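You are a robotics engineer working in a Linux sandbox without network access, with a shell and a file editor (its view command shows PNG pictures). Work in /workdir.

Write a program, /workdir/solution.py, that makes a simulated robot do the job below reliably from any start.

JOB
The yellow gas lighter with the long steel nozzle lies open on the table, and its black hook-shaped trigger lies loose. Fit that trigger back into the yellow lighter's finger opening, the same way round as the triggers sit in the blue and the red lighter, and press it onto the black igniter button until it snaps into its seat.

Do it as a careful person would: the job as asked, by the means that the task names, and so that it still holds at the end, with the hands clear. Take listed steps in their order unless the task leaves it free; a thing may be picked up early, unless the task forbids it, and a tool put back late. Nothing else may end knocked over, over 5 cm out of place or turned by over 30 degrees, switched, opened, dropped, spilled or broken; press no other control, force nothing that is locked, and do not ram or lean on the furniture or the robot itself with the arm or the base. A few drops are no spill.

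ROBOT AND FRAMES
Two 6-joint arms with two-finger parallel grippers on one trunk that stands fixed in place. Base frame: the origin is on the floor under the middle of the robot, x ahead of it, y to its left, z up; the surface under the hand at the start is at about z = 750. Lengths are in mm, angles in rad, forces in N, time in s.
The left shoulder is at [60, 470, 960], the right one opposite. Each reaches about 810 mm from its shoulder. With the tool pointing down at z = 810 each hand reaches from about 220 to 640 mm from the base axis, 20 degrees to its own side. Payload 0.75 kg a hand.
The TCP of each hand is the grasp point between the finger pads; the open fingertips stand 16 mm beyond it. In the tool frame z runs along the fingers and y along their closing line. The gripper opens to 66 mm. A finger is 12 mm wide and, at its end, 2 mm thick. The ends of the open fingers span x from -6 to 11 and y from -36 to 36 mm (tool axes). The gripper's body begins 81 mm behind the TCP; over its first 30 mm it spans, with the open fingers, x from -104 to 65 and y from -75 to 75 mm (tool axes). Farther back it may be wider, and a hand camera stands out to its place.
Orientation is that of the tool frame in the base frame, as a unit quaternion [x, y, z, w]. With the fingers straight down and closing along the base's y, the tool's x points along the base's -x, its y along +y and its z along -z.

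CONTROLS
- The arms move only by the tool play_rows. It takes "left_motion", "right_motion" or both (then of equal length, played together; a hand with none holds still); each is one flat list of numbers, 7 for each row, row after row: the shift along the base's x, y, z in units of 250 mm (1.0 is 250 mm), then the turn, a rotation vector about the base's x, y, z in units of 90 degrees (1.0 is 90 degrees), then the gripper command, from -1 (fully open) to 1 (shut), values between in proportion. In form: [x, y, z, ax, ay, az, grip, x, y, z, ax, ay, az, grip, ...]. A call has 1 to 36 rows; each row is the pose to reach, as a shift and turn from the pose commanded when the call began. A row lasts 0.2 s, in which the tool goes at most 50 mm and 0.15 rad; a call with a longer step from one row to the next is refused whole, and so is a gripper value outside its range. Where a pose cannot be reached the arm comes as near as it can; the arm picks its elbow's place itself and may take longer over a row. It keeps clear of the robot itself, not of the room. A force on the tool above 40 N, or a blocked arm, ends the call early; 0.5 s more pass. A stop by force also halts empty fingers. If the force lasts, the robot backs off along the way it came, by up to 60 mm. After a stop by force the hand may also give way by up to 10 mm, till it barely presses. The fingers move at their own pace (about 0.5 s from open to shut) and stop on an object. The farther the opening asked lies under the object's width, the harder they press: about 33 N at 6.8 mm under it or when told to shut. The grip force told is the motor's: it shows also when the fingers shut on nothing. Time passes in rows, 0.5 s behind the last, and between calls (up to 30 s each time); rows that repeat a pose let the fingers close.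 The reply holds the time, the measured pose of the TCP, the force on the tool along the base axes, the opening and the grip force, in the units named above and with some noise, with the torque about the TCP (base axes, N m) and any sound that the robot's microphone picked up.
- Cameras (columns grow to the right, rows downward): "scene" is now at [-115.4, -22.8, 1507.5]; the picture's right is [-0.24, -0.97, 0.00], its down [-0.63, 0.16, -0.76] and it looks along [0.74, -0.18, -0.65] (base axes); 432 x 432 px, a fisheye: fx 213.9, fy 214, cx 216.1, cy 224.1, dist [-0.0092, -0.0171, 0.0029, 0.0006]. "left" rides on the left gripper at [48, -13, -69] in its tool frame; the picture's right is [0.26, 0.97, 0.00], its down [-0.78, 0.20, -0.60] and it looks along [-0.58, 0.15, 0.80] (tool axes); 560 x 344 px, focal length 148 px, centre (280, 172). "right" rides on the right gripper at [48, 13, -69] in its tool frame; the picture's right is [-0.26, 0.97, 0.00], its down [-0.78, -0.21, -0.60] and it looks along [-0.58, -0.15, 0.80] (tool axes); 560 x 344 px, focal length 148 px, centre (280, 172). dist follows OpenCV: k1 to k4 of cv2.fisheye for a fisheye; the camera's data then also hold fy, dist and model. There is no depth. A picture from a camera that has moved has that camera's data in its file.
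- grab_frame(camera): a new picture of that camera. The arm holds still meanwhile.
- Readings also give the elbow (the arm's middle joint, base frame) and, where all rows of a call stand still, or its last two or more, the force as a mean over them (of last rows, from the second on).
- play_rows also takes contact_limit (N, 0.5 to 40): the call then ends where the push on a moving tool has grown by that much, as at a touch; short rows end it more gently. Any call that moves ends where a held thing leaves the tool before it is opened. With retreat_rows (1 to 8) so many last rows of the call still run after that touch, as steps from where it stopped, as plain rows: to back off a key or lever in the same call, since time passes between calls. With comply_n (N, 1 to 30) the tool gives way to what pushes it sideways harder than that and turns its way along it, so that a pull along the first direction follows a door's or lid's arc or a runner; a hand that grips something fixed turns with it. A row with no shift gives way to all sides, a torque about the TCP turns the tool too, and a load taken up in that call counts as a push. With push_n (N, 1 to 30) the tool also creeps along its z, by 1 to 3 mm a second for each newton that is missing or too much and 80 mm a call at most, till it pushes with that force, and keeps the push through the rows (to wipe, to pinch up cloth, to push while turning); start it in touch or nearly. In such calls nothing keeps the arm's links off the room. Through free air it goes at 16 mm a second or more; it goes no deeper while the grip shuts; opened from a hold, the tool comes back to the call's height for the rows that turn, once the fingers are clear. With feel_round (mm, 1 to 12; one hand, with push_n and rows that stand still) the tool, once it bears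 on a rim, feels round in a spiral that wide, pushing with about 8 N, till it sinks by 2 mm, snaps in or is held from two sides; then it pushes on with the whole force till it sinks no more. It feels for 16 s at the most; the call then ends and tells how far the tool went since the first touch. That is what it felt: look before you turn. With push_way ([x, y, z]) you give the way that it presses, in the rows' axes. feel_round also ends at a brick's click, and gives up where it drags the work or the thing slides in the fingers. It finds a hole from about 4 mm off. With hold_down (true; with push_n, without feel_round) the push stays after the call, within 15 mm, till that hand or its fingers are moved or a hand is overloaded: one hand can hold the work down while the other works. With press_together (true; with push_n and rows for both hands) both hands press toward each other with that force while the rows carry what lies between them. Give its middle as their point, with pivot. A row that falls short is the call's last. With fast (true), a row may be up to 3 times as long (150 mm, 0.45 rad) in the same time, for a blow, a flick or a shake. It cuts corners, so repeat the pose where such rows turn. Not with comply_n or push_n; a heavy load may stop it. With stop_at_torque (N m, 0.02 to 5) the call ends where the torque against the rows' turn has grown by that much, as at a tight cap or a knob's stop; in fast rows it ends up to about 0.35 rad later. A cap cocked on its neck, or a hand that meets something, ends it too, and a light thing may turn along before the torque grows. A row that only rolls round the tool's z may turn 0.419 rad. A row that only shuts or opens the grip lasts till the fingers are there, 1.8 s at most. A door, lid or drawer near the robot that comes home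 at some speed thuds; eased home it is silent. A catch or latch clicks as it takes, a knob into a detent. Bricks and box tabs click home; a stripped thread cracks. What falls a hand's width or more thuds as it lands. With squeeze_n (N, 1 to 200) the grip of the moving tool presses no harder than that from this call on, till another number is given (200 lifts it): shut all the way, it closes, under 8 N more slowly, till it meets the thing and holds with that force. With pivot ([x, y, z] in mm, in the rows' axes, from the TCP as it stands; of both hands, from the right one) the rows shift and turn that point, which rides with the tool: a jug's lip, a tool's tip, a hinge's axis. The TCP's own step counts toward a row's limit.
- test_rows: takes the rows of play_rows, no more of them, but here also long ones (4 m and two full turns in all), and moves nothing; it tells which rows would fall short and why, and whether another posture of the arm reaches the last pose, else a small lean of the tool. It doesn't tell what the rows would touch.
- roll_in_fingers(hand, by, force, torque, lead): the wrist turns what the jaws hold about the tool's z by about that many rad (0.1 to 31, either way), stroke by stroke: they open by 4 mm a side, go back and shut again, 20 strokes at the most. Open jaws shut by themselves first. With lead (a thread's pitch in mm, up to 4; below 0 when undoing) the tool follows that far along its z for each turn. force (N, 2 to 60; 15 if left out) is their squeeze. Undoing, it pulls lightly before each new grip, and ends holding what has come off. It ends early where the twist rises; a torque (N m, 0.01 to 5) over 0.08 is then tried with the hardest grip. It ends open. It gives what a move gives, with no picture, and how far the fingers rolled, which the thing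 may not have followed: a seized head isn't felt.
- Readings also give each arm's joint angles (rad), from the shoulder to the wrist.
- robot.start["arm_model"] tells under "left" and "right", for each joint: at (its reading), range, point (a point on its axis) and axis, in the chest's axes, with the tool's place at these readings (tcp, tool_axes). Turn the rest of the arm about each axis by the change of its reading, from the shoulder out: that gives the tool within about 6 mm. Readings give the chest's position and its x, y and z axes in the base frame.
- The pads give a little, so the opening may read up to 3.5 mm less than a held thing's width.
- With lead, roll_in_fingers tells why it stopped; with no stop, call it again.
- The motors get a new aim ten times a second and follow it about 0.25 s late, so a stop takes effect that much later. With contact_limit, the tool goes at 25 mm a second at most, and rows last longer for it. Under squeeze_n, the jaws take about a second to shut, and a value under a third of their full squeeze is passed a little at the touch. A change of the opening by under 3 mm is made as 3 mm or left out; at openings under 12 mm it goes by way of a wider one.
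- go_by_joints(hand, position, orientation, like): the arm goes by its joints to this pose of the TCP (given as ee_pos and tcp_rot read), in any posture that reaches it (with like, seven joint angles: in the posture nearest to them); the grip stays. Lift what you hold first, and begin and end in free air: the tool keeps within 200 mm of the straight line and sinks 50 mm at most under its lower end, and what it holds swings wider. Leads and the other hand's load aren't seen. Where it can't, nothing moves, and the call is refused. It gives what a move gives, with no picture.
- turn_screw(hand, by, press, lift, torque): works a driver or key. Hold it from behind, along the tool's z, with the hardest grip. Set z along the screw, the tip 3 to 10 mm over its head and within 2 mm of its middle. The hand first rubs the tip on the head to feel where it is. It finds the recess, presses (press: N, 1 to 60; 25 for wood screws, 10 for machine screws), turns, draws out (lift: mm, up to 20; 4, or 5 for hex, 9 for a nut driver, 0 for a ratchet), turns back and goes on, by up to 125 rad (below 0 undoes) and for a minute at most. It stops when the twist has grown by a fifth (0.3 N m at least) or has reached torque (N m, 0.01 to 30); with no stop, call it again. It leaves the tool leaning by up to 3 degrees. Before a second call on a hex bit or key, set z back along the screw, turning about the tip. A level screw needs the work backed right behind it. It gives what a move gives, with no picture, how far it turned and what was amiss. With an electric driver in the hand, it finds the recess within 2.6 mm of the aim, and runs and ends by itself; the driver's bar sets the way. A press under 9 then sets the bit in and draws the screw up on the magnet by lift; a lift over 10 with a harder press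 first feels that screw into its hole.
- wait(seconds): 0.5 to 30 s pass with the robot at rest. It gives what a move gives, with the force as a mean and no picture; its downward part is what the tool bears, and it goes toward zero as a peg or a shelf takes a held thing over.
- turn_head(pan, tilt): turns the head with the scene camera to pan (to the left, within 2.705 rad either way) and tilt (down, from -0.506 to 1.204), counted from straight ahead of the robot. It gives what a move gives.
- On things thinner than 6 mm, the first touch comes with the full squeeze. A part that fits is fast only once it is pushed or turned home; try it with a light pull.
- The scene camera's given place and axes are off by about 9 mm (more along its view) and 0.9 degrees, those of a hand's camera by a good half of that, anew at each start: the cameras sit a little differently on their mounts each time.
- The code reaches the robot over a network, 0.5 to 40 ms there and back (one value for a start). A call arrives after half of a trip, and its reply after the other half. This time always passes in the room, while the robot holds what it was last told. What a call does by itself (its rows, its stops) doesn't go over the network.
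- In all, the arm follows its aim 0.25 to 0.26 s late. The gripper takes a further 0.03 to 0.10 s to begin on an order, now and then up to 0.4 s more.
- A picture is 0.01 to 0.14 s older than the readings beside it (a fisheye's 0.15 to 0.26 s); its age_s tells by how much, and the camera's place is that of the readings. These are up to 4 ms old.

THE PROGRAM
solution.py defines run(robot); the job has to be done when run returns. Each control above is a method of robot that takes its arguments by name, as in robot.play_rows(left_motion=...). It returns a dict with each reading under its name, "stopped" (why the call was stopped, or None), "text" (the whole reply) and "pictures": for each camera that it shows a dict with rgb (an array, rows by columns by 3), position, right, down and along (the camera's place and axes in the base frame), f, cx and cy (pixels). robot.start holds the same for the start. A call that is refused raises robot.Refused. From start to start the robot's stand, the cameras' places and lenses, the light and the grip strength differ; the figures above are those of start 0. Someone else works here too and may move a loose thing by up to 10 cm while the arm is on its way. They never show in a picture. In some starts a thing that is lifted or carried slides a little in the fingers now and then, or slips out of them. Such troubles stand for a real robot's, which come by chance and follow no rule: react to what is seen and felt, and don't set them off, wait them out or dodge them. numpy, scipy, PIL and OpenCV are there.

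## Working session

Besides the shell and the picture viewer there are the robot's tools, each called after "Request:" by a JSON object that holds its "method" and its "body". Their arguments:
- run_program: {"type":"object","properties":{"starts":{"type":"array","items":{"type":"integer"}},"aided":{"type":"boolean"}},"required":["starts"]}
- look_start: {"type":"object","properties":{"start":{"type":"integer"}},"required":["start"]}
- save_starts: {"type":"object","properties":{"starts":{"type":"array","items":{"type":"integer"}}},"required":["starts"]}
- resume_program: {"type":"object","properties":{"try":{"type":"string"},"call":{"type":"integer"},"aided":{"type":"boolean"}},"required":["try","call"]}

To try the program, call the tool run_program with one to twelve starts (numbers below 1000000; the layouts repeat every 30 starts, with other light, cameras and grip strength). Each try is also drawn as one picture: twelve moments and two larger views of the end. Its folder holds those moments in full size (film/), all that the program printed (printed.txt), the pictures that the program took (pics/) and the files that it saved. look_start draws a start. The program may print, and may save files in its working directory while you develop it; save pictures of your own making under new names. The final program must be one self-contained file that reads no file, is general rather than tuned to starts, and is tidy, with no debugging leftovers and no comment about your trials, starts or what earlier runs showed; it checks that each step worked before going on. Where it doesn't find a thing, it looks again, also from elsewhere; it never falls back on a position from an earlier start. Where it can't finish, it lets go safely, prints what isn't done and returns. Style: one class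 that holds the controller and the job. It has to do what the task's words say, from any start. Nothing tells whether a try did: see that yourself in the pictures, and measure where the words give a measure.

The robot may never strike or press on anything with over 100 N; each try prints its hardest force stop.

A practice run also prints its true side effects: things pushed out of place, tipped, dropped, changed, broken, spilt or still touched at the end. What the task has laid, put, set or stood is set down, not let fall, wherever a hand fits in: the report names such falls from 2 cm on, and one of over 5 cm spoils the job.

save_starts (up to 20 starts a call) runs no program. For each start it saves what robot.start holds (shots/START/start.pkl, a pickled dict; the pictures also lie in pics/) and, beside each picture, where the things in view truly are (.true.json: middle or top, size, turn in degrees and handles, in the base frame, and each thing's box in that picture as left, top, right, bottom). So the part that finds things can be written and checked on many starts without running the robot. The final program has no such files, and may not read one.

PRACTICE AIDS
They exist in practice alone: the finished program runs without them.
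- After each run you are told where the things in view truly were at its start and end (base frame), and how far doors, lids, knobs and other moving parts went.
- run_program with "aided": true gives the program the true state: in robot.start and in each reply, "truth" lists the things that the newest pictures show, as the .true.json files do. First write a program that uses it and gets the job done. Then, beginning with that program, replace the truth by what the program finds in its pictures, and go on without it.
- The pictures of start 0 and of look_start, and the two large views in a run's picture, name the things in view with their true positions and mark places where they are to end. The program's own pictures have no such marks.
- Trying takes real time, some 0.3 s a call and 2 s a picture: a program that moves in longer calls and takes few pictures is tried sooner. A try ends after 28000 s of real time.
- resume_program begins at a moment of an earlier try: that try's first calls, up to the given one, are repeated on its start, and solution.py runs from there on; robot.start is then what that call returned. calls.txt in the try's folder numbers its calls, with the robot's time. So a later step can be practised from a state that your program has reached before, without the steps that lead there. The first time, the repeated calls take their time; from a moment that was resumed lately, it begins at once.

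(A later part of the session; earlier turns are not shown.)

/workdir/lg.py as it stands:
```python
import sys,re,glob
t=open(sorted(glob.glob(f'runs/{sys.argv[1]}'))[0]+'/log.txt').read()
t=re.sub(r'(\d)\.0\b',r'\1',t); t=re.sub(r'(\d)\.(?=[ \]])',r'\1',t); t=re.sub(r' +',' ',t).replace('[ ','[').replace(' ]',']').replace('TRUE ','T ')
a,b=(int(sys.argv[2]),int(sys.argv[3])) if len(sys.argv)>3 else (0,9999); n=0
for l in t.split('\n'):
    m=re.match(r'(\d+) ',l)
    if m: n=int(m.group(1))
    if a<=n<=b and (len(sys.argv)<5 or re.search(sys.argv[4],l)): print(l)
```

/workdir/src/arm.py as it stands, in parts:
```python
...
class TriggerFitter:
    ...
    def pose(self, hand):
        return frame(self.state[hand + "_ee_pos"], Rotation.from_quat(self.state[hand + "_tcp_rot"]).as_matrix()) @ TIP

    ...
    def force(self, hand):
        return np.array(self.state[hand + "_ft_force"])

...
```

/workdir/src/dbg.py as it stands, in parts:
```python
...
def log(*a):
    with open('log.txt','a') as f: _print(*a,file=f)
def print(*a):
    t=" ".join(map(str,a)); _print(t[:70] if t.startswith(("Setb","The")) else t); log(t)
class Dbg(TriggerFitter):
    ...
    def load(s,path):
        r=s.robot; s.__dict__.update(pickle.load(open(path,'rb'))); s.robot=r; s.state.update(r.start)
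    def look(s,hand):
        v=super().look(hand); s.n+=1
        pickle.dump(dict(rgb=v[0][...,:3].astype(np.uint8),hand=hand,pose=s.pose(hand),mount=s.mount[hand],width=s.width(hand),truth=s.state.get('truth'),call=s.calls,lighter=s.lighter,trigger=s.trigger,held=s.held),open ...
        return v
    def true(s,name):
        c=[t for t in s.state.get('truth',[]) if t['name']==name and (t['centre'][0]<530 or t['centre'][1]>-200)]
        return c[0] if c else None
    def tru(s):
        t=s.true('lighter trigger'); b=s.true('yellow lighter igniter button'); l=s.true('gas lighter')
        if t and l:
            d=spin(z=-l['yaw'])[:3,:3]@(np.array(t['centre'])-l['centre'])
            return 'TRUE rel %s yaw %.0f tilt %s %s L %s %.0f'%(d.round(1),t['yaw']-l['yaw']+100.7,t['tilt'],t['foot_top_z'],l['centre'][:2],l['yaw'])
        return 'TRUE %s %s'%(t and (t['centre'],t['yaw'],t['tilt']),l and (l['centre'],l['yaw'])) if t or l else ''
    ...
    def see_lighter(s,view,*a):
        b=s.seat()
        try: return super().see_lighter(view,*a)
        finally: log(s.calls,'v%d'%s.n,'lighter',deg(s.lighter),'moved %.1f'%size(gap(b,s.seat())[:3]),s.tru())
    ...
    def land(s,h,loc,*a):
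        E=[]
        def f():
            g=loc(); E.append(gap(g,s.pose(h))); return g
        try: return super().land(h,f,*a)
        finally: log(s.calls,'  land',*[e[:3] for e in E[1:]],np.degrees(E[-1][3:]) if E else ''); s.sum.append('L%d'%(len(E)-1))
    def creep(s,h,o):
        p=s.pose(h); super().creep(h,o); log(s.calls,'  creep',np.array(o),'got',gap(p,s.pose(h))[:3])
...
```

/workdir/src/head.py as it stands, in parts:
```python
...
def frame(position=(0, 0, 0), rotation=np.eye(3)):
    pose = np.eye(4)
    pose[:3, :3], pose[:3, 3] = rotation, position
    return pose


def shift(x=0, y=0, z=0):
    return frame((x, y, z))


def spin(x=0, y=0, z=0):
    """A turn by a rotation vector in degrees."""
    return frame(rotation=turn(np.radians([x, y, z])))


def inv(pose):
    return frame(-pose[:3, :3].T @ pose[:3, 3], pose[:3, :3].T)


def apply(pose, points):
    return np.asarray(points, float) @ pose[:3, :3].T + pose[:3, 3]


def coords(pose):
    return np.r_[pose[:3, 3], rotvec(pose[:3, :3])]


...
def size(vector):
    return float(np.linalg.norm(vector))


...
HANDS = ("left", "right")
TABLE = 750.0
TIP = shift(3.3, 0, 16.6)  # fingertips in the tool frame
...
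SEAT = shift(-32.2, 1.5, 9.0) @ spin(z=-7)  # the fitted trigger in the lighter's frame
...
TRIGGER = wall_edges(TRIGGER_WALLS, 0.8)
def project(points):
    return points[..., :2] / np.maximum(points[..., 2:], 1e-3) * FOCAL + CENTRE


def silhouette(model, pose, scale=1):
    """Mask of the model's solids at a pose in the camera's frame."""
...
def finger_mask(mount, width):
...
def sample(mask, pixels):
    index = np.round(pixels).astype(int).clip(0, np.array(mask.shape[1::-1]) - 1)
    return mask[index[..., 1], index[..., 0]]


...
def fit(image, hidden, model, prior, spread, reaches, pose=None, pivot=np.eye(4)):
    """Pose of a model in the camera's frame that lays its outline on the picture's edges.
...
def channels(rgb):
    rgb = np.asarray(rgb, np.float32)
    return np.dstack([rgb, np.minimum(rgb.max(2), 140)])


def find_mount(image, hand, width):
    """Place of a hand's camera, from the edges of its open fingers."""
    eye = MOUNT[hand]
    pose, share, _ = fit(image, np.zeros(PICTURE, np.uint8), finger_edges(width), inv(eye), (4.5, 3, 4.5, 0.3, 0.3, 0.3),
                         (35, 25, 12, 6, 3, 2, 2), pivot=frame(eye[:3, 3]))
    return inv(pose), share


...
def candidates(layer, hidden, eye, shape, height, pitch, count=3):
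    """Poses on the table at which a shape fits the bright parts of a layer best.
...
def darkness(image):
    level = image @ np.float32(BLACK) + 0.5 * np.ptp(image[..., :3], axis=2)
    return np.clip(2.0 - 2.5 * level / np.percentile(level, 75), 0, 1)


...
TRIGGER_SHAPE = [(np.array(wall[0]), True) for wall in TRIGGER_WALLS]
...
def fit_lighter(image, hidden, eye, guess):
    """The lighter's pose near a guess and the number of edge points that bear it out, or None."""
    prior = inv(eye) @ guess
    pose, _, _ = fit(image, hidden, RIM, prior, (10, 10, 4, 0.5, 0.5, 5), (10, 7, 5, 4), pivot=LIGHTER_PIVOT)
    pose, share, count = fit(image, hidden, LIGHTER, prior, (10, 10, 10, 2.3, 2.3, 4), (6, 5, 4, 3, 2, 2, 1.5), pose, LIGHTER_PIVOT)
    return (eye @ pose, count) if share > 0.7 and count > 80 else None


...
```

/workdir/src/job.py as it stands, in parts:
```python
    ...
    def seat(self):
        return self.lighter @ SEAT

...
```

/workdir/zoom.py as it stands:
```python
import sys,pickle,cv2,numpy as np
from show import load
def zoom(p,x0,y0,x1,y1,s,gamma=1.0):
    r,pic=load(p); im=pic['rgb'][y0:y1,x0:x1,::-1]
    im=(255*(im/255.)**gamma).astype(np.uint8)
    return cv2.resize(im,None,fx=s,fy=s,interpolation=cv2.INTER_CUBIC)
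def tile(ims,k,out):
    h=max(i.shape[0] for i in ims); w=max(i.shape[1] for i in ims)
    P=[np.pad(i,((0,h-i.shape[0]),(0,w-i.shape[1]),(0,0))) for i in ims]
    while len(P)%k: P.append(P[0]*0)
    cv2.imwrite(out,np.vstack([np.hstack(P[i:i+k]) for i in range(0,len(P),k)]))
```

Request:
{"method": "resume_program", "body": {"try": "047_start10", "call": 79, "aided": true}}

```text
start 10: the program ran to its end; ended at 271 s after 149 calls; force stops 0; side effects: none; picture: runs/054_start10/film.png
truly, at the start (base frame, mm): yellow lighter igniter button middle [327.0, 111.0, 759.0], slid to -0.0 (shut 0.0, open 4.0); lighter trigger middle [435.0, 13.0, 754.0], turned -90.0 degrees; small screwdriver middle [625.0, -7.0, 758.0], turned 51.0 degrees; lighter cover middle [575.0, -243.0, 764.0], turned 3.0 degrees; gas lighter middle [381.0, 105.0, 757.0], turned 0.0 degrees; ignition wire middle [355.0, 108.0, 761.0]; lighter trigger middle [598.0, -239.0, 759.0], turned -90.0 degrees; gas lighter middle [631.0, -240.0, 757.0], turned 3.0 degrees; lighter cover middle [585.0, -317.0, 764.0], turned -4.0 degrees; tape roll middle [622.0, 345.0, 763.0], turned -70.0 degrees; tweezers middle [555.0, 476.0, 754.0], turned -8.0 degrees; lighter collar middle [647.0, -246.0, 759.0], turned 5.0 degrees; tweezer arm middle [550.0, 481.0, 754.0], turned to -0.0 degrees (shut 0.0, open 4.0); lighter collar middle [690.0, -16.0, 759.0], turned -174.0 degrees; gas lighter middle [642.0, -320.0, 757.0], turned -4.0 degrees; lighter cover middle [598.0, 184.0, 755.0], turned 58.0 degrees
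truly, at the end (base frame, mm): yellow lighter igniter button middle [327.0, 113.0, 759.0], slid to -0.0 (shut 0.0, open 4.0); gas lighter middle [381.0, 106.0, 757.0], turned 0.0 degrees; gas hose middle [347.0, 106.0, 756.0]; ignition wire middle [355.0, 109.0, 757.0]; lighter trigger middle [357.0, 115.0, 761.0], turned -114.0 degrees; yellow lighter gas lever middle [316.0, 103.0, 761.0], slid to -0.0 (shut 0.0, open 4.0); yellow lighter flame lever middle [307.0, 89.0, 759.0], turned to 0.0 degrees (shut -14.0, open 14.0); nozzle insulator middle [587.0, 45.0, 754.0], turned -62.0 degrees; lighter cover middle [598.0, 184.0, 755.0], turned 58.0 degrees; small screwdriver middle [625.0, -7.0, 758.0], turned 51.0 degrees; lace mat middle [650.0, 100.0, 750.0], its own corners [[526.0, 273.0, 750.0], [526.0, -73.0, 750.0], [774.0, -74.0, 750.0], [774.0, 273.0, 750.0]], 100% lying open; lighter cover middle [585.0, -317.0, 764.0], turned -4.0 degrees; lighter cover middle [575.0, -243.0, 764.0], turned 3.0 degrees; gas lighter middle [642.0, -320.0, 757.0], turned -4.0 degrees; lighter collar middle [690.0, -16.0, 759.0], turned -174.0 degrees; gas lighter middle [631.0, -240.0, 757.0], turned 3.0 degrees
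truly, parts that move: yellow lighter igniter button slides from 0 (shut) to 4 (open) mm: -0 at the start, -0 to -0 on the way, -0 at the end; tweezer arm turns from 0 (shut) to 4 (open) degrees: -0 at the start, -0 to -0 on the way, -0 at the end; yellow lighter gas lever slides from 0 (shut) to 4 (open) mm: -0 at the start, -0 to -0 on the way, -0 at the end; yellow lighter flame lever turns from -14 (shut) to 14 (open) degrees: 0 at the start, 0 to 0 on the way, 0 at the end
down [ 0.4 -1.6  1.3] Fz 3.8 w 0.0 rel [-27.   5.   7.] yaw -10 tilt 29 [750.0, 777.0] L [381.0, 105.0] 0
  up [-2.3 -0.1  4.6] Fz -2.1 w 0.0 rel [-28.   7.   4.] yaw -7 tilt 10 [753.0, 770.0] L [381.0, 106.0] 0
down [-2.6 -0.9  0.5] Fz 1.3 w 0.0 rel [-28.   7.   7.] yaw -11 tilt 36 [750.0, 779.0] L [381.0, 106.0] 0
  up [0.8 1.  7.2] Fz -1.8 w 0.0 rel [-27.   9.   4.] yaw -12 tilt 11 [752.0, 769.0] L [381.0, 106.0] 0
down [2.2 0.3 2.1] Fz 1.9 w 0.0 rel [-27.   9.   4.] yaw -12 tilt 11 [752.0, 769.0] L [381.0, 106.0] 0
  up [ 0.7 -0.8  6.8] Fz -1.6 w 0.0 rel [-27.   9.   4.] yaw -12 tilt 11 [752.0, 769.0] L [381.0, 106.0] 0
down [ 0.6 -0.4  0.8] Fz 1.6 w 0.0 rel [-25.   9.   4.] yaw -12 tilt 16 [752.0, 769.0] L [381.0, 106.0] 0
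  up [-1.1  1.6  5.8] Fz -2.4 w 0.0 rel [-25.   9.   4.] yaw -12 tilt 16 [752.0, 769.0] L [381.0, 106.0] 0
down [ 2.2 -0.1  2.7] Fz 1.2 w 0.0 rel [-24.   9.   4.] yaw -13 tilt 19 [752.0, 770.0] L [381.0, 106.0] 0
  up [0.  0.4 5.6] Fz -1.9 w 0.0 rel [-24.   9.   4.] yaw -13 tilt 19 [752.0, 770.0] L [381.0, 106.0] 0
down [0.9 0.6 1. ] Fz 0.1 w 0.0 rel [-24.   9.   4.] yaw -13 tilt 19 [752.0, 770.0] L [381.0, 106.0] 0
  up [-2.   0.4  7.1] Fz -3.0 w 0.0 rel [-24.   9.   4.] yaw -13 tilt 19 [752.0, 770.0] L [381.0, 106.0] 0
x [-1.   0.6  6.2] Fz -2.7 w 0.0 rel [-24.   9.   4.] yaw -13 tilt 19 [752.0, 770.0] L [381.0, 106.0] 0
```

```bash
cd /workdir; cat > src/x55.py <<'EOF'
def run(robot):
    c=Dbg(robot); c.load('/workdir/runs/047_start10/state_withdraw_80.pkl'); h='left'; c.calls=0
    c.lead[h]=c.log[-1]['lead1'].copy(); stance=c.stance
    def rel(): return (inv(c.seat())@c.pose(h))[:3,3]-(0,0,3.3)
    def st(tag):
        c.see_lighter(c.look(h)); l=c.true('gas lighter')
        print(tag,rel(),'Fz',c.force(h)[2],c.tru()[5:],l and l['tilt'],c.snapped)
    down=-c.lighter[:3,2]
    try:
        for P in ((-6,-5.5),(-6,-3),(-6,-8)):
            S=shift(P[0],P[1],3.3+8)@frame(rotation=stance[:3,:3])
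            c.land(h,lambda: c.see_lighter(c.look(h))@S,0.8,1.5); st(P)
            for k in range(7):
                c.creep(h,down*2); st('  down')
                if c.force(h)[2]>5 or rel()[2]<0.5: break
            c.creep(h,(0,0,9)); st('  up')
    except Setback as e: print('Setback',str(e)[:130])
EOF
./mk.sh head.py arm.py job.py dbg.py x55.py
```

```text
(no output)
```

Request:
{"method": "resume_program", "body": {"try": "047_start10", "call": 79, "aided": true}}

```text
start 10: the program ran to its end; ended at 149 s after 54 calls; force stops 0; side effects: none; picture: runs/055_start10/film.png
truly, at the start (base frame, mm): yellow lighter igniter button middle [327.0, 111.0, 759.0], slid to -0.0 (shut 0.0, open 4.0); lighter trigger middle [435.0, 13.0, 754.0], turned -90.0 degrees; small screwdriver middle [625.0, -7.0, 758.0], turned 51.0 degrees; lighter cover middle [575.0, -243.0, 764.0], turned 3.0 degrees; gas lighter middle [381.0, 105.0, 757.0], turned 0.0 degrees; ignition wire middle [355.0, 108.0, 761.0]; lighter trigger middle [598.0, -239.0, 759.0], turned -90.0 degrees; gas lighter middle [631.0, -240.0, 757.0], turned 3.0 degrees; lighter cover middle [585.0, -317.0, 764.0], turned -4.0 degrees; tape roll middle [622.0, 345.0, 763.0], turned -70.0 degrees; tweezers middle [555.0, 476.0, 754.0], turned -8.0 degrees; lighter collar middle [647.0, -246.0, 759.0], turned 5.0 degrees; tweezer arm middle [550.0, 481.0, 754.0], turned to -0.0 degrees (shut 0.0, open 4.0); lighter collar middle [690.0, -16.0, 759.0], turned -174.0 degrees; gas lighter middle [642.0, -320.0, 757.0], turned -4.0 degrees; lighter cover middle [598.0, 184.0, 755.0], turned 58.0 degrees
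truly, at the end (base frame, mm): yellow lighter igniter button middle [328.0, 111.0, 759.0], slid to -0.0 (shut 0.0, open 4.0); lighter trigger middle [351.0, 105.0, 759.0], turned -109.0 degrees; gas lighter middle [382.0, 104.0, 757.0], turned -1.0 degrees; gas hose middle [348.0, 104.0, 756.0]; ignition wire middle [355.0, 106.0, 757.0]; yellow lighter gas lever middle [317.0, 101.0, 761.0], slid to -0.0 (shut 0.0, open 4.0); yellow lighter flame lever middle [307.0, 88.0, 759.0], turned to 0.0 degrees (shut -14.0, open 14.0); nozzle insulator middle [587.0, 45.0, 754.0], turned -62.0 degrees; lighter cover middle [598.0, 184.0, 755.0], turned 58.0 degrees; small screwdriver middle [625.0, -7.0, 758.0], turned 51.0 degrees; lace mat middle [650.0, 100.0, 750.0], its own corners [[526.0, 273.0, 750.0], [526.0, -73.0, 750.0], [774.0, -74.0, 750.0], [774.0, 273.0, 750.0]], 100% lying open; lighter cover middle [585.0, -317.0, 764.0], turned -4.0 degrees; lighter cover middle [575.0, -243.0, 764.0], turned 3.0 degrees; gas lighter middle [642.0, -320.0, 757.0], turned -4.0 degrees; gas lighter middle [631.0, -240.0, 757.0], turned 3.0 degrees; lighter collar middle [690.0, -16.0, 759.0], turned -174.0 degrees
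truly, parts that move: yellow lighter igniter button slides from 0 (shut) to 4 (open) mm: -0 at the start, -0 to -0 on the way, -0 at the end; tweezer arm turns from 0 (shut) to 4 (open) degrees: -0 at the start, -0 to -0 on the way, -0 at the end; yellow lighter gas lever slides from 0 (shut) to 4 (open) mm: -0 at the start, -0 to -0 on the way, -0 at the end; yellow lighter flame lever turns from -14 (shut) to 14 (open) degrees: 0 at the start, 0 to 0 on the way, 0 at the end
(-6, -5.5) [-6.  -5.5  7.8] Fz 1.8 rel [-30.   2.   3.] yaw -9 tilt 12 [751.0, 769.0] L [381.0, 105.0] 0 0 False
  down [-5.6 -5.8  7.5] Fz 2.3 rel [-30.   2.   3.] yaw -9 tilt 12 [751.0, 769.0] L [381.0, 105.0] 0 0 False
  down [-5.4 -5.9  5. ] Fz 2.5 rel [-30.   2.   3.] yaw -9 tilt 12 [751.0, 769.0] L [381.0, 105.0] 0 0 False
  down [-5.7 -5.7  2.6] Fz 1.1 rel [-31.   1.   3.] yaw -8 tilt 6 [754.0, 767.0] L [381.0, 105.0] 0 0 False
  down [-5.9 -5.5  1.4] Fz 5.0 rel [-31.   1.   1.] yaw -7 tilt 7 [752.0, 765.0] L [381.0, 105.0] 0 0 False
  down [-5.7 -5.7  1.4] Fz 7.8 rel [-32.   1.   1.] yaw -6 tilt 7 [752.0, 765.0] L [382.0, 104.0] 0 0 False
  up [-6.7 -5.5  7.1] Fz -1.3 rel [-32.   2.   2.] yaw -8 tilt 6 [753.0, 765.0] L [382.0, 104.0] 0 0 False
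(-6, -3) [-5.7 -3.3  9.1] Fz 1.5 rel [-32.   2.   2.] yaw -8 tilt 6 [753.0, 765.0] L [382.0, 104.0] 0 0 False
  down [-5.6 -3.2  6.8] Fz 1.0 rel [-32.   2.   2.] yaw -8 tilt 6 [753.0, 765.0] L [382.0, 104.0] 0 0 False
  down [-5.6 -3.2  4.6] Fz 1.4 rel [-32.   2.   2.] yaw -8 tilt 6 [753.0, 765.0] L [382.0, 104.0] 0 0 False
  down [-4.7 -4.   3.6] Fz 2.4 rel [-32.   2.   2.] yaw -8 tilt 6 [753.0, 765.0] L [382.0, 104.0] 0 0 False
  down [-4.5 -4.1  1.4] Fz 3.0 rel [-32.   2.   2.] yaw -8 tilt 6 [752.0, 765.0] L [382.0, 104.0] 0 0 False
  down [-4.5 -4.1  0.9] Fz 6.4 rel [-32.   1.   1.] yaw -6 tilt 10 [751.0, 765.0] L [382.0, 104.0] 0 0 False
  up [-4.8 -4.9  9.9] Fz 0.2 rel [-32.    1.4   2. ] yaw -7 tilt 6 [753.0, 765.0] L [382.0, 104.0] -1 0 False
(-6, -8) [-6.5 -8.7  7.8] Fz 1.9 rel [-32.    1.4   2. ] yaw -7 tilt 6 [753.0, 765.0] L [382.0, 104.0] -1 0 False
  down [-6.9 -8.1  5.1] Fz 1.9 rel [-32.    1.4   2. ] yaw -7 tilt 6 [753.0, 765.0] L [382.0, 104.0] -1 0 False
  down [-7.1 -8.   3.2] Fz 1.6 rel [-32.    1.4   2. ] yaw -7 tilt 6 [753.0, 765.0] L [382.0, 104.0] -1 0 False
  down [-6.8 -7.7  1.5] Fz 3.9 rel [-31.    0.5   2. ] yaw -7 tilt 5 [753.0, 765.0] L [382.0, 104.0] -1 0 False
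  down [-6.7 -7.8  1.4] Fz 6.5 rel [-31.    0.5   2. ] yaw -7 tilt 4 [754.0, 764.0] L [382.0, 104.0] -1 0 False
  up [-6.1 -7.7  8.6] Fz -1.7 rel [-31.    0.5   2. ] yaw -7 tilt 6 [753.0, 765.0] L [382.0, 104.0] -1 0 False
```

```bash
cd /workdir; for r in runs/04[4-7]_*; do n=$(basename $r); echo "$n: $(grep -h Setback $r/log.txt | cut -c10-60 | uniq -c | tr -s ' ' | tr '\n' ';') $(grep -ho 'L \[[0-9., -]*\]' $r/log.txt | sed -n '1p;$p' | tr '\n' ' ') $(grep -h 'trigger \[' $r/log.txt | grep -o 'rel \[[^]]*\]' | tr -s ' ' | uniq | head -4| tr '\n' ' ')"; done | cut -c1-260; python3 lg.py 047_start16 0 52 | cut -c1-150 | grep -v KEPT | head -40
```

```text
044_start2:  1 the trigger doesn't lie on its seat; 7 the trigger is no longer where it was; L [381.0, 105.0] L [380.0, 105.0]  rel [ 54. -92. -3.] rel [-31. 7. 6.] 
044_start3:  1 the trigger isn't held as it should be; 1 the lighter is no longer where it was; 1 the trigger isn't held as it should be; 1 the lighter is no longer where it was; 1 the trigger isn't held as it should be; 1 the lighter is no longer where it was
044_start4:  L [331.0, 105.0] L [334.0, 100.0]  rel [ 54. -92. -3.] 
044_start5:  1 the trigger isn't held as it should be; L [381.0, 5.0] L [381.0, 3.0]  rel [ 54. -92. -3.] rel [ 52. -92. -3.] 
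044_start6:  L [381.0, 105.0] L [380.0, 104.0]  rel [ 54. -92. -3.] 
044_start7:  1 the lighter is no longer where it was; 1 the trigger doesn't lie on its seat; 1 the trigger is nowhere to be seen; 2 the trigger is no longer where it was; 1 the trigger is nowhere to be seen; 2 the trigger is no longer where it was; L [381.0, 5
045_start5:   
045_start7:   
046_start2:  L [381.0, 105.0] L [380.0, 105.0]  rel [ 54. -92. -3.] 
046_start3:  L [381.0, 55.0] L [380.0, 57.0]  rel [ 54. -92. -3.] 
046_start7:  1 the left arm was stopped in row 3 (left hand): the ; 1 the trigger didn't snap in; 1 the left arm was stopped in row 3 (left hand): the ; 1 the trigger didn't snap in; 1 the left arm was stopped in row 3 (left hand): the ; 1 the trigger didn't s
046_start9:  L [381.0, 5.0] L [381.0, 6.0]  rel [ 54. -92. -3.] 
047_start10:  1 the left arm was stopped in row 3 (left hand): the ; 1 the trigger doesn't lie on its seat; 2 the trigger is nowhere to be seen; L [381.0, 105.0] L [390.0, 87.0]  rel [ 54. -92. -3.] 
047_start11:  1 the left arm was stopped in row 3 (left hand): the ; 1 the trigger didn't snap in; 1 the left arm was stopped in row 3 (left hand): the ; 1 the trigger didn't snap in; L [381.0, 55.0] L [375.0, 60.0]  rel [ 54. -92. -3.] 
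047_start13:  1 the trigger isn't held as it should be; 3 the trigger is no longer where it was; L [381.0, 5.0] L [381.0, 5.0]  rel [ 54. -92. -3.] rel [-31. 2. 3.] 
047_start14:  L [381.0, 105.0] L [378.0, 109.0]  rel [ 54. -92. -3.] 
047_start15:  L [381.0, 55.0] L [379.0, 55.0]  rel [ 54. -92. -3.] 
047_start16:  L [331.0, 105.0] L [331.0, 106.0]  rel [ 54. -92. -3.] 
047_start17:  L [381.0, 5.0] L [380.0, 6.0]  rel [ 54. -92. -3.] 
047_start7:  L [381.0, 55.0] L [380.0, 55.0]  rel [ 54. -92. -3.] 
19 v5 found yellow lighter [327.7 99 752.1 2 -0.7 -0.9] T rel [54 -92 -3] yaw 11 tilt 0 [750, 758] L [331, 105] 0
24 v8 found trigger [379.7 8.3 759.9 0.4 -0.9 11.7] T rel [54 -92 -3] yaw 11 tilt 0 [750, 758] L [331, 105] 0
24 choose left side -1 lean 0 [0, 0]
27 v9 lighter [329.7 101.9 750.4 -0.8 0.1 -0.3] moved 3.9 T rel [54 -92 -3] yaw 11 tilt 0 [750, 758] L [331, 105] 0
31 v10 trigger [382.5 9.6 755.5 -0.3 -0.1 11.2] moved 5.4 hand [-4.3 -1.2 64.2 0.7 -0.8 0.6] T rel [54 -92 -3] yaw 11 tilt 0 [750, 758] L [331, 105] 0
33 v11 trigger [383.1 10.3 755.2 -1 1.4 11.6] moved 0.9 hand [-3.1 0.2 36.6 0.6 -1.5 -0.3] T rel [54 -92 -3] yaw 11 tilt 0 [750, 758] L [331, 105] 0
35 v12 trigger [383.2 10.7 754.8 -1.1 1.7 11.6] moved 0.5 hand [-0.2 -0.8 19 2.7 -1.5 -0.2] T rel [54 -92 -3] yaw 11 tilt 0 [750, 758] L [331, 105] 0
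37 v13 trigger [383.8 10.8 754.9 -1.2 2 11.9] moved 0.6 hand [0.3 -1.9 9.6 0.4 0 -0] T rel [54 -92 -3] yaw 11 tilt 0 [750, 758] L [331, 105] 0
37 land [0.8 -1.8 2.7] [0.4 0.1 -0.1]
39 touch 2 [-0.2 2 -13.7] [376.3 19.9 749.5] F [6 -6 15.7]
40 v14 trigger [384.4 11 754.9 -1.5 1.5 11.9] moved 0.6 hand [0.3 0.2 -3.6 -1.3 -0.7 0.2] T rel [54 -92 -3] yaw 11 tilt 0 [750, 758] L [331, 105] 0
40 stretch 1.020
41 v15 trigger [384.1 11.7 753.2 -1.5 1.2 11.9] moved 1.8 hand [0.4 -0.5 -1.9 -1.3 -0.4 0.2] T rel [54 -92 -3] yaw 11 tilt 0 [750, 758] L [331, 105] 0
43 v16 trigger [384 11.8 753.6 -1.4 1 11.8] moved 0.3 hand [-1 1.4 -2.3 -0.7 -0.1 -0] T rel [54 -92 -3] yaw 11 tilt 0 [750, 758] L [331, 105] 0
45 v17 trigger [383.7 11.8 753.4 -1.3 1.3 11.7] moved 0.4 hand [0.5 -0.3 2.1 -0.5 -0.9 -0.3] T rel [54 -92 -3] yaw 11 tilt 0 [750, 758] L [331, 105] 0
47 v18 trigger [384.1 11.8 753.5 -1.9 1.2 11.9] moved 0.4 hand [-0.2 1.7 -2.1 -0.3 -0.2 0.3] T rel [54 -92 -3] yaw 11 tilt 0 [750, 758] L [331, 105] 0
49 v19 trigger [383.7 11.8 753.5 -1.7 1.4 11.8] moved 0.4 hand [0.2 -0.4 0.3 -0.9 -0.3 -0] T rel [54 -92 -3] yaw 11 tilt 0 [750, 758] L [331, 105] 0
49 land [-1.3 1.1 -2.4] [0.7 -0.1 1.9] [-0.6 1.5 -2.2] [0.3 -0.4 0.1] [-0.8 -0.5 0]
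51 v20 held [0.5 0.1 -0.1 1 -0.9 0.2] w 11.8 seat [96.6 -80.3 -6.9 -2.9 1.5 18.9]
52 creep [0 0 12] got [1 -0.3 13]
```

```bash
cd /workdir; cat t18.py | head -30; cat > t21.py <<'EOF'
import glob,pickle,sys,time,numpy as np
exec(open('src/head.py').read())
np.set_printoptions(precision=1,suppress=True,linewidth=170)
def true(v,name):
    c=[t for t in (v['truth'] or []) if t['name']==name and (t['centre'][0]<530 or t['centre'][1]>-200)]
    return c[0] if c else None
data=[]
for p in sorted(glob.glob('runs/04[4-7]*/view_*')+glob.glob('runs/05[45]*/view_*')):
    v=pickle.load(open(p,'rb'))
    t,l=true(v,'lighter trigger'),true(v,'gas lighter')
    if not(t and l) or v['held'] is not None: continue
    rel=spin(z=-l['yaw'])[:3,:3]@(np.array(t['centre'])-l['centre'])
    eye=v['pose']@v['mount']
    if size(eye[:2,3]-(np.array(l['centre'][:2])-(32,0)))>110 or eye[2,3]>930: continue
    im=channels(v['rgb']); hid=finger_mask(v['mount'],v['width'])
    f=v['lighter'] is not None and fit_lighter(im,hid,eye,v['lighter'])
    if not f: continue
    data.append(dict(p=p,L=f[0],rel=rel,yaw=t['yaw']-l['yaw']+100.7,tilt=t['tilt'],w=v['width'],h=eye[2,3]-750,side=np.sign((inv(f[0])@eye)[1,3])))
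pickle.dump(data,open('laid.pkl','wb'))
print(len(data)); import collections
print(collections.Counter((d['p'][5:16],tuple(d['rel'].round()),d['tilt'],d['w']>15,int(d['side'])) for d in data if d['rel'][1]>-40 and d['w']>15).most_common(12))
EOF
python3 t21.py 2>&1 | sed 's/np.float64//g' | cut -c1-1500
```

```text
import pickle,glob,sys,cv2,numpy as np
from solution import *
from zoom import tile
def load(a):
    run,n=a.split(':')
    v=pickle.load(open(glob.glob(f'runs/{run}/view_{int(n):03d}*')[0],'rb')); im=channels(v['rgb']); hid=finger_mask(v['mount'],v['width']); eye=v['pose']@v['mount']
    if v['held'] is not None: hid=hid|cv2.dilate(silhouette(TRIGGER,inv(v['mount'])@v['held']),np.ones((5,5)))
    return v,im,hid,eye
if __name__=='__main__':
  ims=[]; z=float(sys.argv[1]); s=10; x0,x1,y0,y1=-95,-20,-26,24
  for a in sys.argv[2:]:
    v,im,hid,eye=load(a); L=best([fit_lighter(im,hid,eye,v["lighter"])]); L=find_lighter(im,hid,eye) if L is None else L; P=inv(eye)@L
    x,y=np.meshgrid(np.arange(x0,x1,1/s),np.arange(y1,y0,-1/s)); px=project(apply(P,np.dstack([x,y,x*0+z]))).astype(np.float32)
    o=cv2.remap((255*(im[...,2::-1]/255)**.7).astype(np.uint8),px[...,0],px[...,1],cv2.INTER_CUBIC)
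    for gx in range(-90,-20,10):
        for gy in range(-20,24,10): cv2.drawMarker(o,((gx-x0)*s,(y1-gy)*s),(255,0,0),cv2.MARKER_CROSS,9,1)
        cv2.putText(o,str(gx),((gx-x0)*s-15,495),0,.5,(255,0,0),1)
    cv2.putText(o,a+' eye %s'%inv(P)[:3,3].round(),(5,18),0,.6,(0,0,255),2); ims.append(o)
  tile(ims,2,'v/a.png')
307
[(('044_start2/', ((-31.0), (7.0), (6.0)), 4, True, -1), 28), (('047_start13', ((-31.0), (2.0), (3.0)), 13, True, -1), 14), (('044_start7/', ((-34.0), (-3.0), (6.0)), 9, True, -1), 12), (('046_start7/', ((-34.0), (2.0), (4.0)), 13, True, 1), 9), (('044_start3/', ((-31.0), (5.0), (1.0)), 14, True, -1), 5), (('046_start7/', ((-34.0), (1.0), (4.0)), 13, True, 1), 5), (('044_start2/', ((-31.0), (7.0), (6.0)), 4, True, 1), 4), (('044_start7/', ((-34.0), (-3.0), (6.0)), 9, True, 1), 4), (('047_start10', ((-23.0), (4.0), (4.0)), 164, True, 1), 4), (('046_start7/', ((-34.0), (1.0), (4.0)), 14, True, 1), 3), (('046_start7/', ((-34.0), (2.0), (4.0)), 14, True, 1), 3), (('046_start7/', ((-34.0), (3.0), (4.0)), 13, True, 1), 3)]
```

```bash
cd /workdir; cat > t22.py <<'EOF'
import glob,pickle,sys,time,numpy as np
exec(open('src/head.py').read())
np.set_printoptions(precision=1,suppress=True,linewidth=170)
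from multiprocessing import Pool
data=pickle.load(open('laid.pkl','rb'))
def blackness(image,hidden,pose):
    inside=cv2.erode(silhouette(TRIGGER,pose),np.ones((2,2)))&(hidden==0)
    return darkness(image)[inside>0].mean() if inside.any() else 0
def find(im,hid,eye,L):
    out=[]
    G=[L@SEAT@shift(x,y,1.5)@spin(z=yaw)@spin(y=8) for x,y,yaw in [(0,0,0),(4,0,0),(-4,0,0),(0,4,0),(0,-4,0)]]
    lvl=shift(z=TABLE)@inv(frame(rotation=L[:3,:3]))
    for c in candidates(darkness(im),hid,eye,TRIGGER_SHAPE,L[2,3]-TABLE+12,1.3,3):
        r=coords(inv(L)@c); G.append(L@shift(r[0],r[1],10.5)@spin(z=np.degrees(r[5]))@spin(y=8))
    for g in G:
        pose,share,count=fit(im,hid,TRIGGER,inv(eye)@g,(4,4,1.5,6,6,10),(6,5,4,3,3,2,2,1.5,1.5))
        out.append((count,share,blackness(im,hid,pose),eye@pose))
    return out
def job(d):
    v=pickle.load(open(d['p'],'rb')); im=channels(v['rgb']); hid=finger_mask(v['mount'],v['width']); eye=v['pose']@v['mount']
    t=time.time(); o=find(im,hid,eye,d['L']); k=int(np.argmax([x[0]*x[2] for x in o])); c,s,b,P=o[k]; R=inv(d['L'])@P; r=coords(inv(SEAT)@R)
    return '%s %s h%3d s%+d T %s y%3d t%3d | k%d n%3d sh %.2f bl %.2f err %s rot %s'%(d['p'][5:16],d['p'][-13:-4].strip('_w'),d['h'],d['side'],d['rel'].round().astype(int),d['yaw']+7,d['tilt'],k,c,s,b,R[:3,3]+(1,0,-7)-d['rel'],np.degrees(r[3:]).round().astype(int))
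seen=set(); sel=[]
for d in data:
    key=(d['p'][5:17],tuple((d['rel']/2).round()),d['side'],d['h']>140) if d['rel'][1]>-40 else (d['p'][5:17],)
    if d['w']>15 and key not in seen and d['p'][5:8] in sys.argv[1].split(','): seen.add(key); sel.append(d)
with Pool(4) as P: print('\n'.join(P.map(job,sel)))
EOF
time python3 t22.py 044,046
```

```text
044_start2/ 004_left h145 s-1 T [ 54 -92  -3] y 17 t  0 | k7 n 65 sh 0.37 bl 0.73 err [-120.3   92.2    6.2] rot [  2   8 -89]
044_start2/ 017_left h147 s+1 T [-31   7   6] y 25 t  4 | k5 n158 sh 0.88 bl 0.95 err [-0.6 -0.6 -0.8] rot [ 1 -3 26]
044_start2/ 021_left h148 s-1 T [-31   7   6] y 25 t  4 | k5 n156 sh 0.88 bl 0.97 err [-0.6  0.2 -2.6] rot [ 1 -1 27]
044_start2/ 023_left h129 s-1 T [-31   7   6] y 25 t  4 | k5 n153 sh 0.86 bl 0.97 err [-0.5 -0.2 -0.6] rot [ 0 -2 27]
044_start3/ 041_right h157 s-1 T [  53 -101   -3] y 29 t  0 | k5 n115 sh 0.99 bl 0.96 err [-3.6  3.   2.9] rot [ 2  1 31]
044_start3/ 092_left h163 s+1 T [-31   5   1] y 10 t 14 | k2 n177 sh 0.98 bl 0.95 err [ 0.7 -1.2  2.6] rot [-2  9 11]
044_start3/ 094_left h146 s-1 T [-31   5   1] y 10 t 14 | k0 n150 sh 0.88 bl 0.96 err [ 0.6 -1.9  2.8] rot [-12   6  11]
044_start3/ 096_left h136 s-1 T [-31   5   1] y 10 t 14 | k5 n162 sh 0.92 bl 0.92 err [ 0.7 -1.5  2.7] rot [-12   8  12]
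044_start4/ 017_left h153 s+1 T [-32   1   3] y  0 t 13 | k0 n111 sh 0.66 bl 0.69 err [-0.   0.3  2.7] rot [ 8 10  3]
044_start4/ 022_left h132 s+1 T [-31   2   2] y  0 t  0 | k0 n131 sh 0.76 bl 0.99 err [-0.3 -0.1  1.9] rot [6 0 3]
044_start5/ 003_right h153 s-1 T [ 54 -92  -3] y 17 t  0 | k5 n163 sh 1.00 bl 0.96 err [-3.4  2.2 -0.2] rot [ 2  1 19]
044_start5/ 027_right h152 s+1 T [-31   2   2] y -1 t  4 | k1 n133 sh 0.76 bl 0.96 err [ 0.2 -1.   1.8] rot [-2  6  0]
044_start5/ 032_right h121 s+1 T [-31   2   2] y  0 t  0 | k0 n126 sh 0.72 bl 0.98 err [ 0.1 -0.7  1.2] rot [3 4 1]
044_start6/ 017_left h142 s+1 T [-31   1   3] y  1 t 12 | k1 n124 sh 0.72 bl 0.79 err [0.7 0.8 1.8] rot [10 10  3]
044_start6/ 022_left h114 s+1 T [-31   2   2] y  0 t  0 | k6 n133 sh 0.77 bl 0.98 err [-0.2 -0.2  0.8] rot [9 2 2]
044_start7/ 031_left h159 s+1 T [-34  -3   6] y  1 t  9 | k5 n128 sh 0.73 bl 0.97 err [-0.7 -0.9  0.8] rot [-5  7  3]
044_start7/ 052_left h144 s-1 T [-34  -3   6] y  1 t  9 | k4 n118 sh 0.68 bl 0.97 err [-0.6 -1.1  1.4] rot [-7  7  3]
046_start2/ 004_left h145 s-1 T [ 54 -92  -3] y 17 t  0 | k6 n 34 sh 0.36 bl 0.93 err [-238.    50.6    6.9] rot [-15   7 106]
046_start2/ 020_left h109 s-1 T [-30   2   3] y  3 t 13 | k0 n144 sh 0.84 bl 0.96 err [-0.6 -0.9  0.5] rot [-10  10   4]
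046_start2/ 021_left h150 s+1 T [-30   2   3] y  3 t 13 | k1 n125 sh 0.71 bl 0.74 err [-0.9 -0.   2.3] rot [5 7 6]
046_start2/ 026_left h133 s+1 T [-31   2   2] y  0 t  0 | k1 n133 sh 0.75 bl 0.98 err [-0.2 -0.9  0.7] rot [-1  0  1]
046_start3/ 020_left h114 s-1 T [-31   2   3] y -2 t 13 | k5 n134 sh 0.84 bl 0.88 err [ 0.3 -0.5  1.6] rot [-9 10 -2]
046_start3/ 021_left h153 s+1 T [-31   2   3] y -2 t 13 | k1 n127 sh 0.73 bl 0.70 err [0.1 0.2 3.4] rot [ 7  7 -1]
046_start3/ 027_left h137 s+1 T [-31   1   2] y  0 t  0 | k0 n139 sh 0.79 bl 0.97 err [-0.2  0.4  1.6] rot [5 2 2]
046_start7/ 023_right h 93 s-1 T [-34   1   4] y  0 t 13 | k2 n114 sh 0.70 bl 0.98 err [-0.2 -0.7  0.5] rot [-6 13  0]
046_start7/ 024_left h159 s+1 T [-34   1   4] y  0 t 13 | k0 n122 sh 0.70 bl 0.90 err [ 0.1 -0.3  1.8] rot [6 8 2]
046_start7/ 043_left h160 s+1 T [-34   2   4] y  0 t 14 | k2 n116 sh 0.67 bl 0.93 err [ 0.1 -0.3  1.3] rot [6 9 1]
046_start9/ 003_right h145 s-1 T [ 54 -92  -3] y 17 t  0 | k5 n162 sh 0.99 bl 0.96 err [-3.4  2.5  1.3] rot [ 2  1 19]
046_start9/ 018_right h110 s-1 T [-31   2   3] y -1 t 13 | k2 n133 sh 0.80 bl 0.98 err [-0.1 -0.7  1.7] rot [-8 10 -1]
046_start9/ 019_left h157 s+1 T [-31   2   3] y -1 t 13 | k2 n120 sh 0.71 bl 0.90 err [0.3 0.2 1.3] rot [ 0 12 -1]
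046_start9/ 025_left h139 s+1 T [-32   1   2] y  0 t  0 | k0 n130 sh 0.75 bl 0.98 err [1.  0.3 1.7] rot [6 1 2]
real	0m18.983s
user	0m36.481s
sys	0m0.518s
```

```bash
cd /workdir; for r in runs/04[4-7]_*; do n=$(basename $r); echo "$n $(tail -1 $r/log.txt | grep -o 'snap@[0-9]* press[0-9]*/[0-9]*N') $(grep -A1 'HEARD snap' $r/log.txt | grep -o 'F \[.*')"; done | grep snap | tr -s ' '; python3 lg.py 046_start7 55 85 'bear|HEARD' | cut -c1-120 | head -14
```

```text
044_start4 snap@82 press16/28N F [-4.9 8.6 27.5]
044_start5 snap@134 press16/19N F [-4.8 -8. 19. ]
044_start6 snap@82 press16/27N F [-4.3 4.8 27.2]
046_start2 snap@66 press24/24N F [ 2.9 -5. 24.4]
046_start3 snap@72 press32/20N F [ 9.1 -14.7 20.7]
046_start9 snap@72 press44/23N F [-2.6 3.3 22.7]
047_start11 snap@122 press28/20N F [ 10.9 -14.9 20.4]
047_start14 snap@69 press20/14N F [ 4.7 -9.6 13.9]
047_start15 snap@72 press40/28N F [ 6.1 -7.2 27. ]
047_start16 snap@91 press28/22N F [ 6.7 -13.1 21.8]
047_start17 snap@74 press40/22N F [-2.3 5.1 21.9]
047_start7 snap@80 press36/23N F [ 11.3 -17.3 22.6]
74 bear 4 at [0.1 -0.5 2.3] F [8 -11.5 10.2]
75 bear 4 at [-0 -0.4 2.3] F [6.5 -8.8 10.8]
76 bear 4 at [-0 -0.3 2.3] F [6 -8.4 12.5]
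77 bear 4 at [0 -0.3 2.3] F [10.3 -14 15.1]
78 bear 4 at [0 -0.3 2.3] F [8.1 -11.6 17]
79 bear 4 at [0 -0.2 2.2] F [9.7 -15.3 19.3]
80 bear 4 at [0 -0.3 2.1] F [11.6 -16.9 24]
81 bear 4 at [0.1 -0.3 2.1] F [11.9 -18.8 25.2]
82 bear 4 at [-0 -0.2 2.1] F [5.4 -7.6 26.4]
83 bear 4 at [-0 -0.2 2.1] F [9.6 -15.6 30.1]
 call 84 HEARD None STOPPED stopped in row 3 (left hand): the force on the tool passed its limit at 40 N (the readings a
```

```bash
cd /workdir; for r in runs/04[67]_*; do n=$(basename $r); echo "$n $(grep -q 'HEARD snap' $r/log.txt && grep ' seat \[' $r/log.txt | grep -v held | tail -1)"; done | grep seat | tr -s ' '
```

```text
046_start2 71 v26 seat [-0.1 -0.4 0.6 -0. -0.3 1.2]
046_start3 77 v27 seat [-0.3 -0.1 1.7 1.1 1.2 2.2]
046_start9 77 v25 seat [-0. -0.3 1.5 2.5 1.3 1.6]
047_start11 127 v36 seat [ 0.2 -0.7 -0.5 0.4 -2.8 2. ]
047_start14 74 v28 seat [ 0.5 -0.2 1.1 2.7 0.5 0.8]
047_start15 77 v26 seat [ 0.2 -0.5 -0.7 -0.6 -0.9 1.6]
047_start16 96 v34 seat [ 0.3 -0.5 0.1 2.1 0.6 0.9]
047_start17 79 v27 seat [ 0.3 -0.4 0.6 1.3 0. 0.8]
047_start7 85 v29 seat [ 0.1 -0.2 1. 2.4 2.4 2.1]
```

```bash
cd /workdir; cat t13.py; cat > t23.py <<'EOF'
import glob,pickle,sys,time,numpy as np
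exec(open('src/head.py').read())
np.set_printoptions(precision=1,suppress=True,linewidth=170)
from multiprocessing import Pool
def blackness(image,hidden,pose):
    inside=silhouette(TRIGGER,pose,3)[1::3,1::3]&(hidden==0)
    return darkness(image)[inside>0].mean() if inside.any() else 0
def job(a):
    n,h=a; s=pickle.load(open(f'shots/{n}/start.pkl','rb')); im=channels(s['pictures'][h]['rgb']); w=s[h+'_grip_width']
    m,sh=find_mount(im,h,w); hid=finger_mask(m,w); eye=frame(s[h+'_ee_pos'],Rotation.from_quat(s[h+'_tcp_rot']).as_matrix())@TIP@m
    out=[]
    for c in candidates(darkness(im),hid,eye,TRIGGER_SHAPE,5,1.3):
        pose,share,count=fit(im,hid,TRIGGER,inv(eye)@c@shift(z=4),(6,6,6,2,2,8),(4,3,3,2,2,1.5,1.5))
        if share>0.7:
            P=eye@pose; ok=min(size(P[:2,3]-q) for q in ((385,13),(435,-87),(435,13),(435,-37)))<30
            out.append((ok,n,h[0],round(share,2),count,round(float(blackness(im,hid,pose)),2),P[:3,3].round().astype(int).tolist(),int(size(pose[:3,3]))))
    return out
with Pool(4) as P: R=sum(P.map(job,[(n,h) for n in range(30) for h in HANDS]),[])
T=[r for r in R if r[0]]; print(len(T),'share',np.percentile([r[3] for r in T],[0,10,50])*100,'count',np.percentile([r[4] for r in T],[0,10,50]),'black',np.percentile([r[5] for r in T],[0,10,50])*100,'dist',np.percentile([r[7] for r in T],[0,50,100]))
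for r in R:
    if not r[0]: print(r[1:])
EOF
python3 t23.py | sed 's/np.float64//g'
```

```text
import pickle,numpy as np,time,json
from solution import *
class R: pass
for s in range(30):
    r=R(); r.start=pickle.load(open(f'shots/{s}/start.pkl','rb')); c=TriggerFitter(r); out=[]
    for h in HANDS:
        im=channels(r.start['pictures'][h]['rgb']); m,sh=find_mount(im,h,c.width(h)); v=(im,finger_mask(m,c.width(h)),c.pose(h)@m)
        L=find_lighter(*v); T=find_trigger(*v); out.append('%s %.2f L %s T %s'%(h[0],sh,None if L is None else deg(L)[[0,1,2,5]].round(),None if T is None else deg(T)[[0,1,2,5]].round()))
    print(s,*out)
47 share [ 92.  96. 100.] count [ 67.  157.6 168. ] black [51. 70. 85.] dist [275. 355. 466.]
(0, 'r', (0.83), 108, 0.54, [548, -255, 754], 449)
(13, 'r', (0.81), 132, 0.63, [599, -343, 758], 365)
(18, 'r', (0.89), 140, 0.65, [596, -272, 754], 487)
(23, 'r', (0.75), 122, 0.53, [600, -329, 756], 337)
(27, 'r', (0.7), 109, 0.45, [696, -272, 754], 582)
```

```bash
cd /workdir; python3 - <<'EOF'
import re
s=open('t23.py').read()
s=s.replace('''    inside=silhouette(TRIGGER,pose,3)[1::3,1::3]&(hidden==0)
    return darkness(image)[inside>0].mean() if inside.any() else 0''','''    around = np.array([(x, y, 0) for x in range(-36, 37, 4) for y in range(-24, 25, 4)])
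    red, green, blue = sample(image, project(apply(pose, around)))[:, :3].T
    return np.mean((blue > 1.25 * green + 8) | (red > 1.8 * green + 8))''').replace('[0,10,50])*100,\'dist','[50,90,100])*100,\'dist').replace('share>0.7','share>0.6')
open('t23.py','w').write(s)
EOF
python3 t23.py | sed 's/np.float64//g'
```

```text
47 share [ 92.  96. 100.] count [ 67.  157.6 168. ] black [0. 0. 0.] dist [275. 355. 466.]
(0, 'r', (0.83), 108, 0.6, [548, -255, 754], 449)
(2, 'r', (0.61), 100, 0.14, [695, -263, 755], 538)
(3, 'r', (0.66), 75, 0.43, [550, -282, 750], 444)
(11, 'l', (0.67), 68, 0.42, [580, -253, 756], 564)
(11, 'r', (0.61), 51, 0.0, [701, -464, 754], 641)
(12, 'r', (0.62), 53, 0.09, [601, -291, 753], 518)
(13, 'r', (0.81), 132, 0.56, [599, -343, 758], 365)
(16, 'r', (0.63), 106, 0.53, [539, -231, 755], 403)
(18, 'r', (0.89), 140, 0.57, [596, -272, 754], 487)
(23, 'r', (0.75), 122, 0.57, [600, -329, 756], 337)
(27, 'r', (0.68), 81, 0.28, [687, -278, 753], 577)
(27, 'r', (0.7), 109, 0.14, [696, -272, 754], 582)
```

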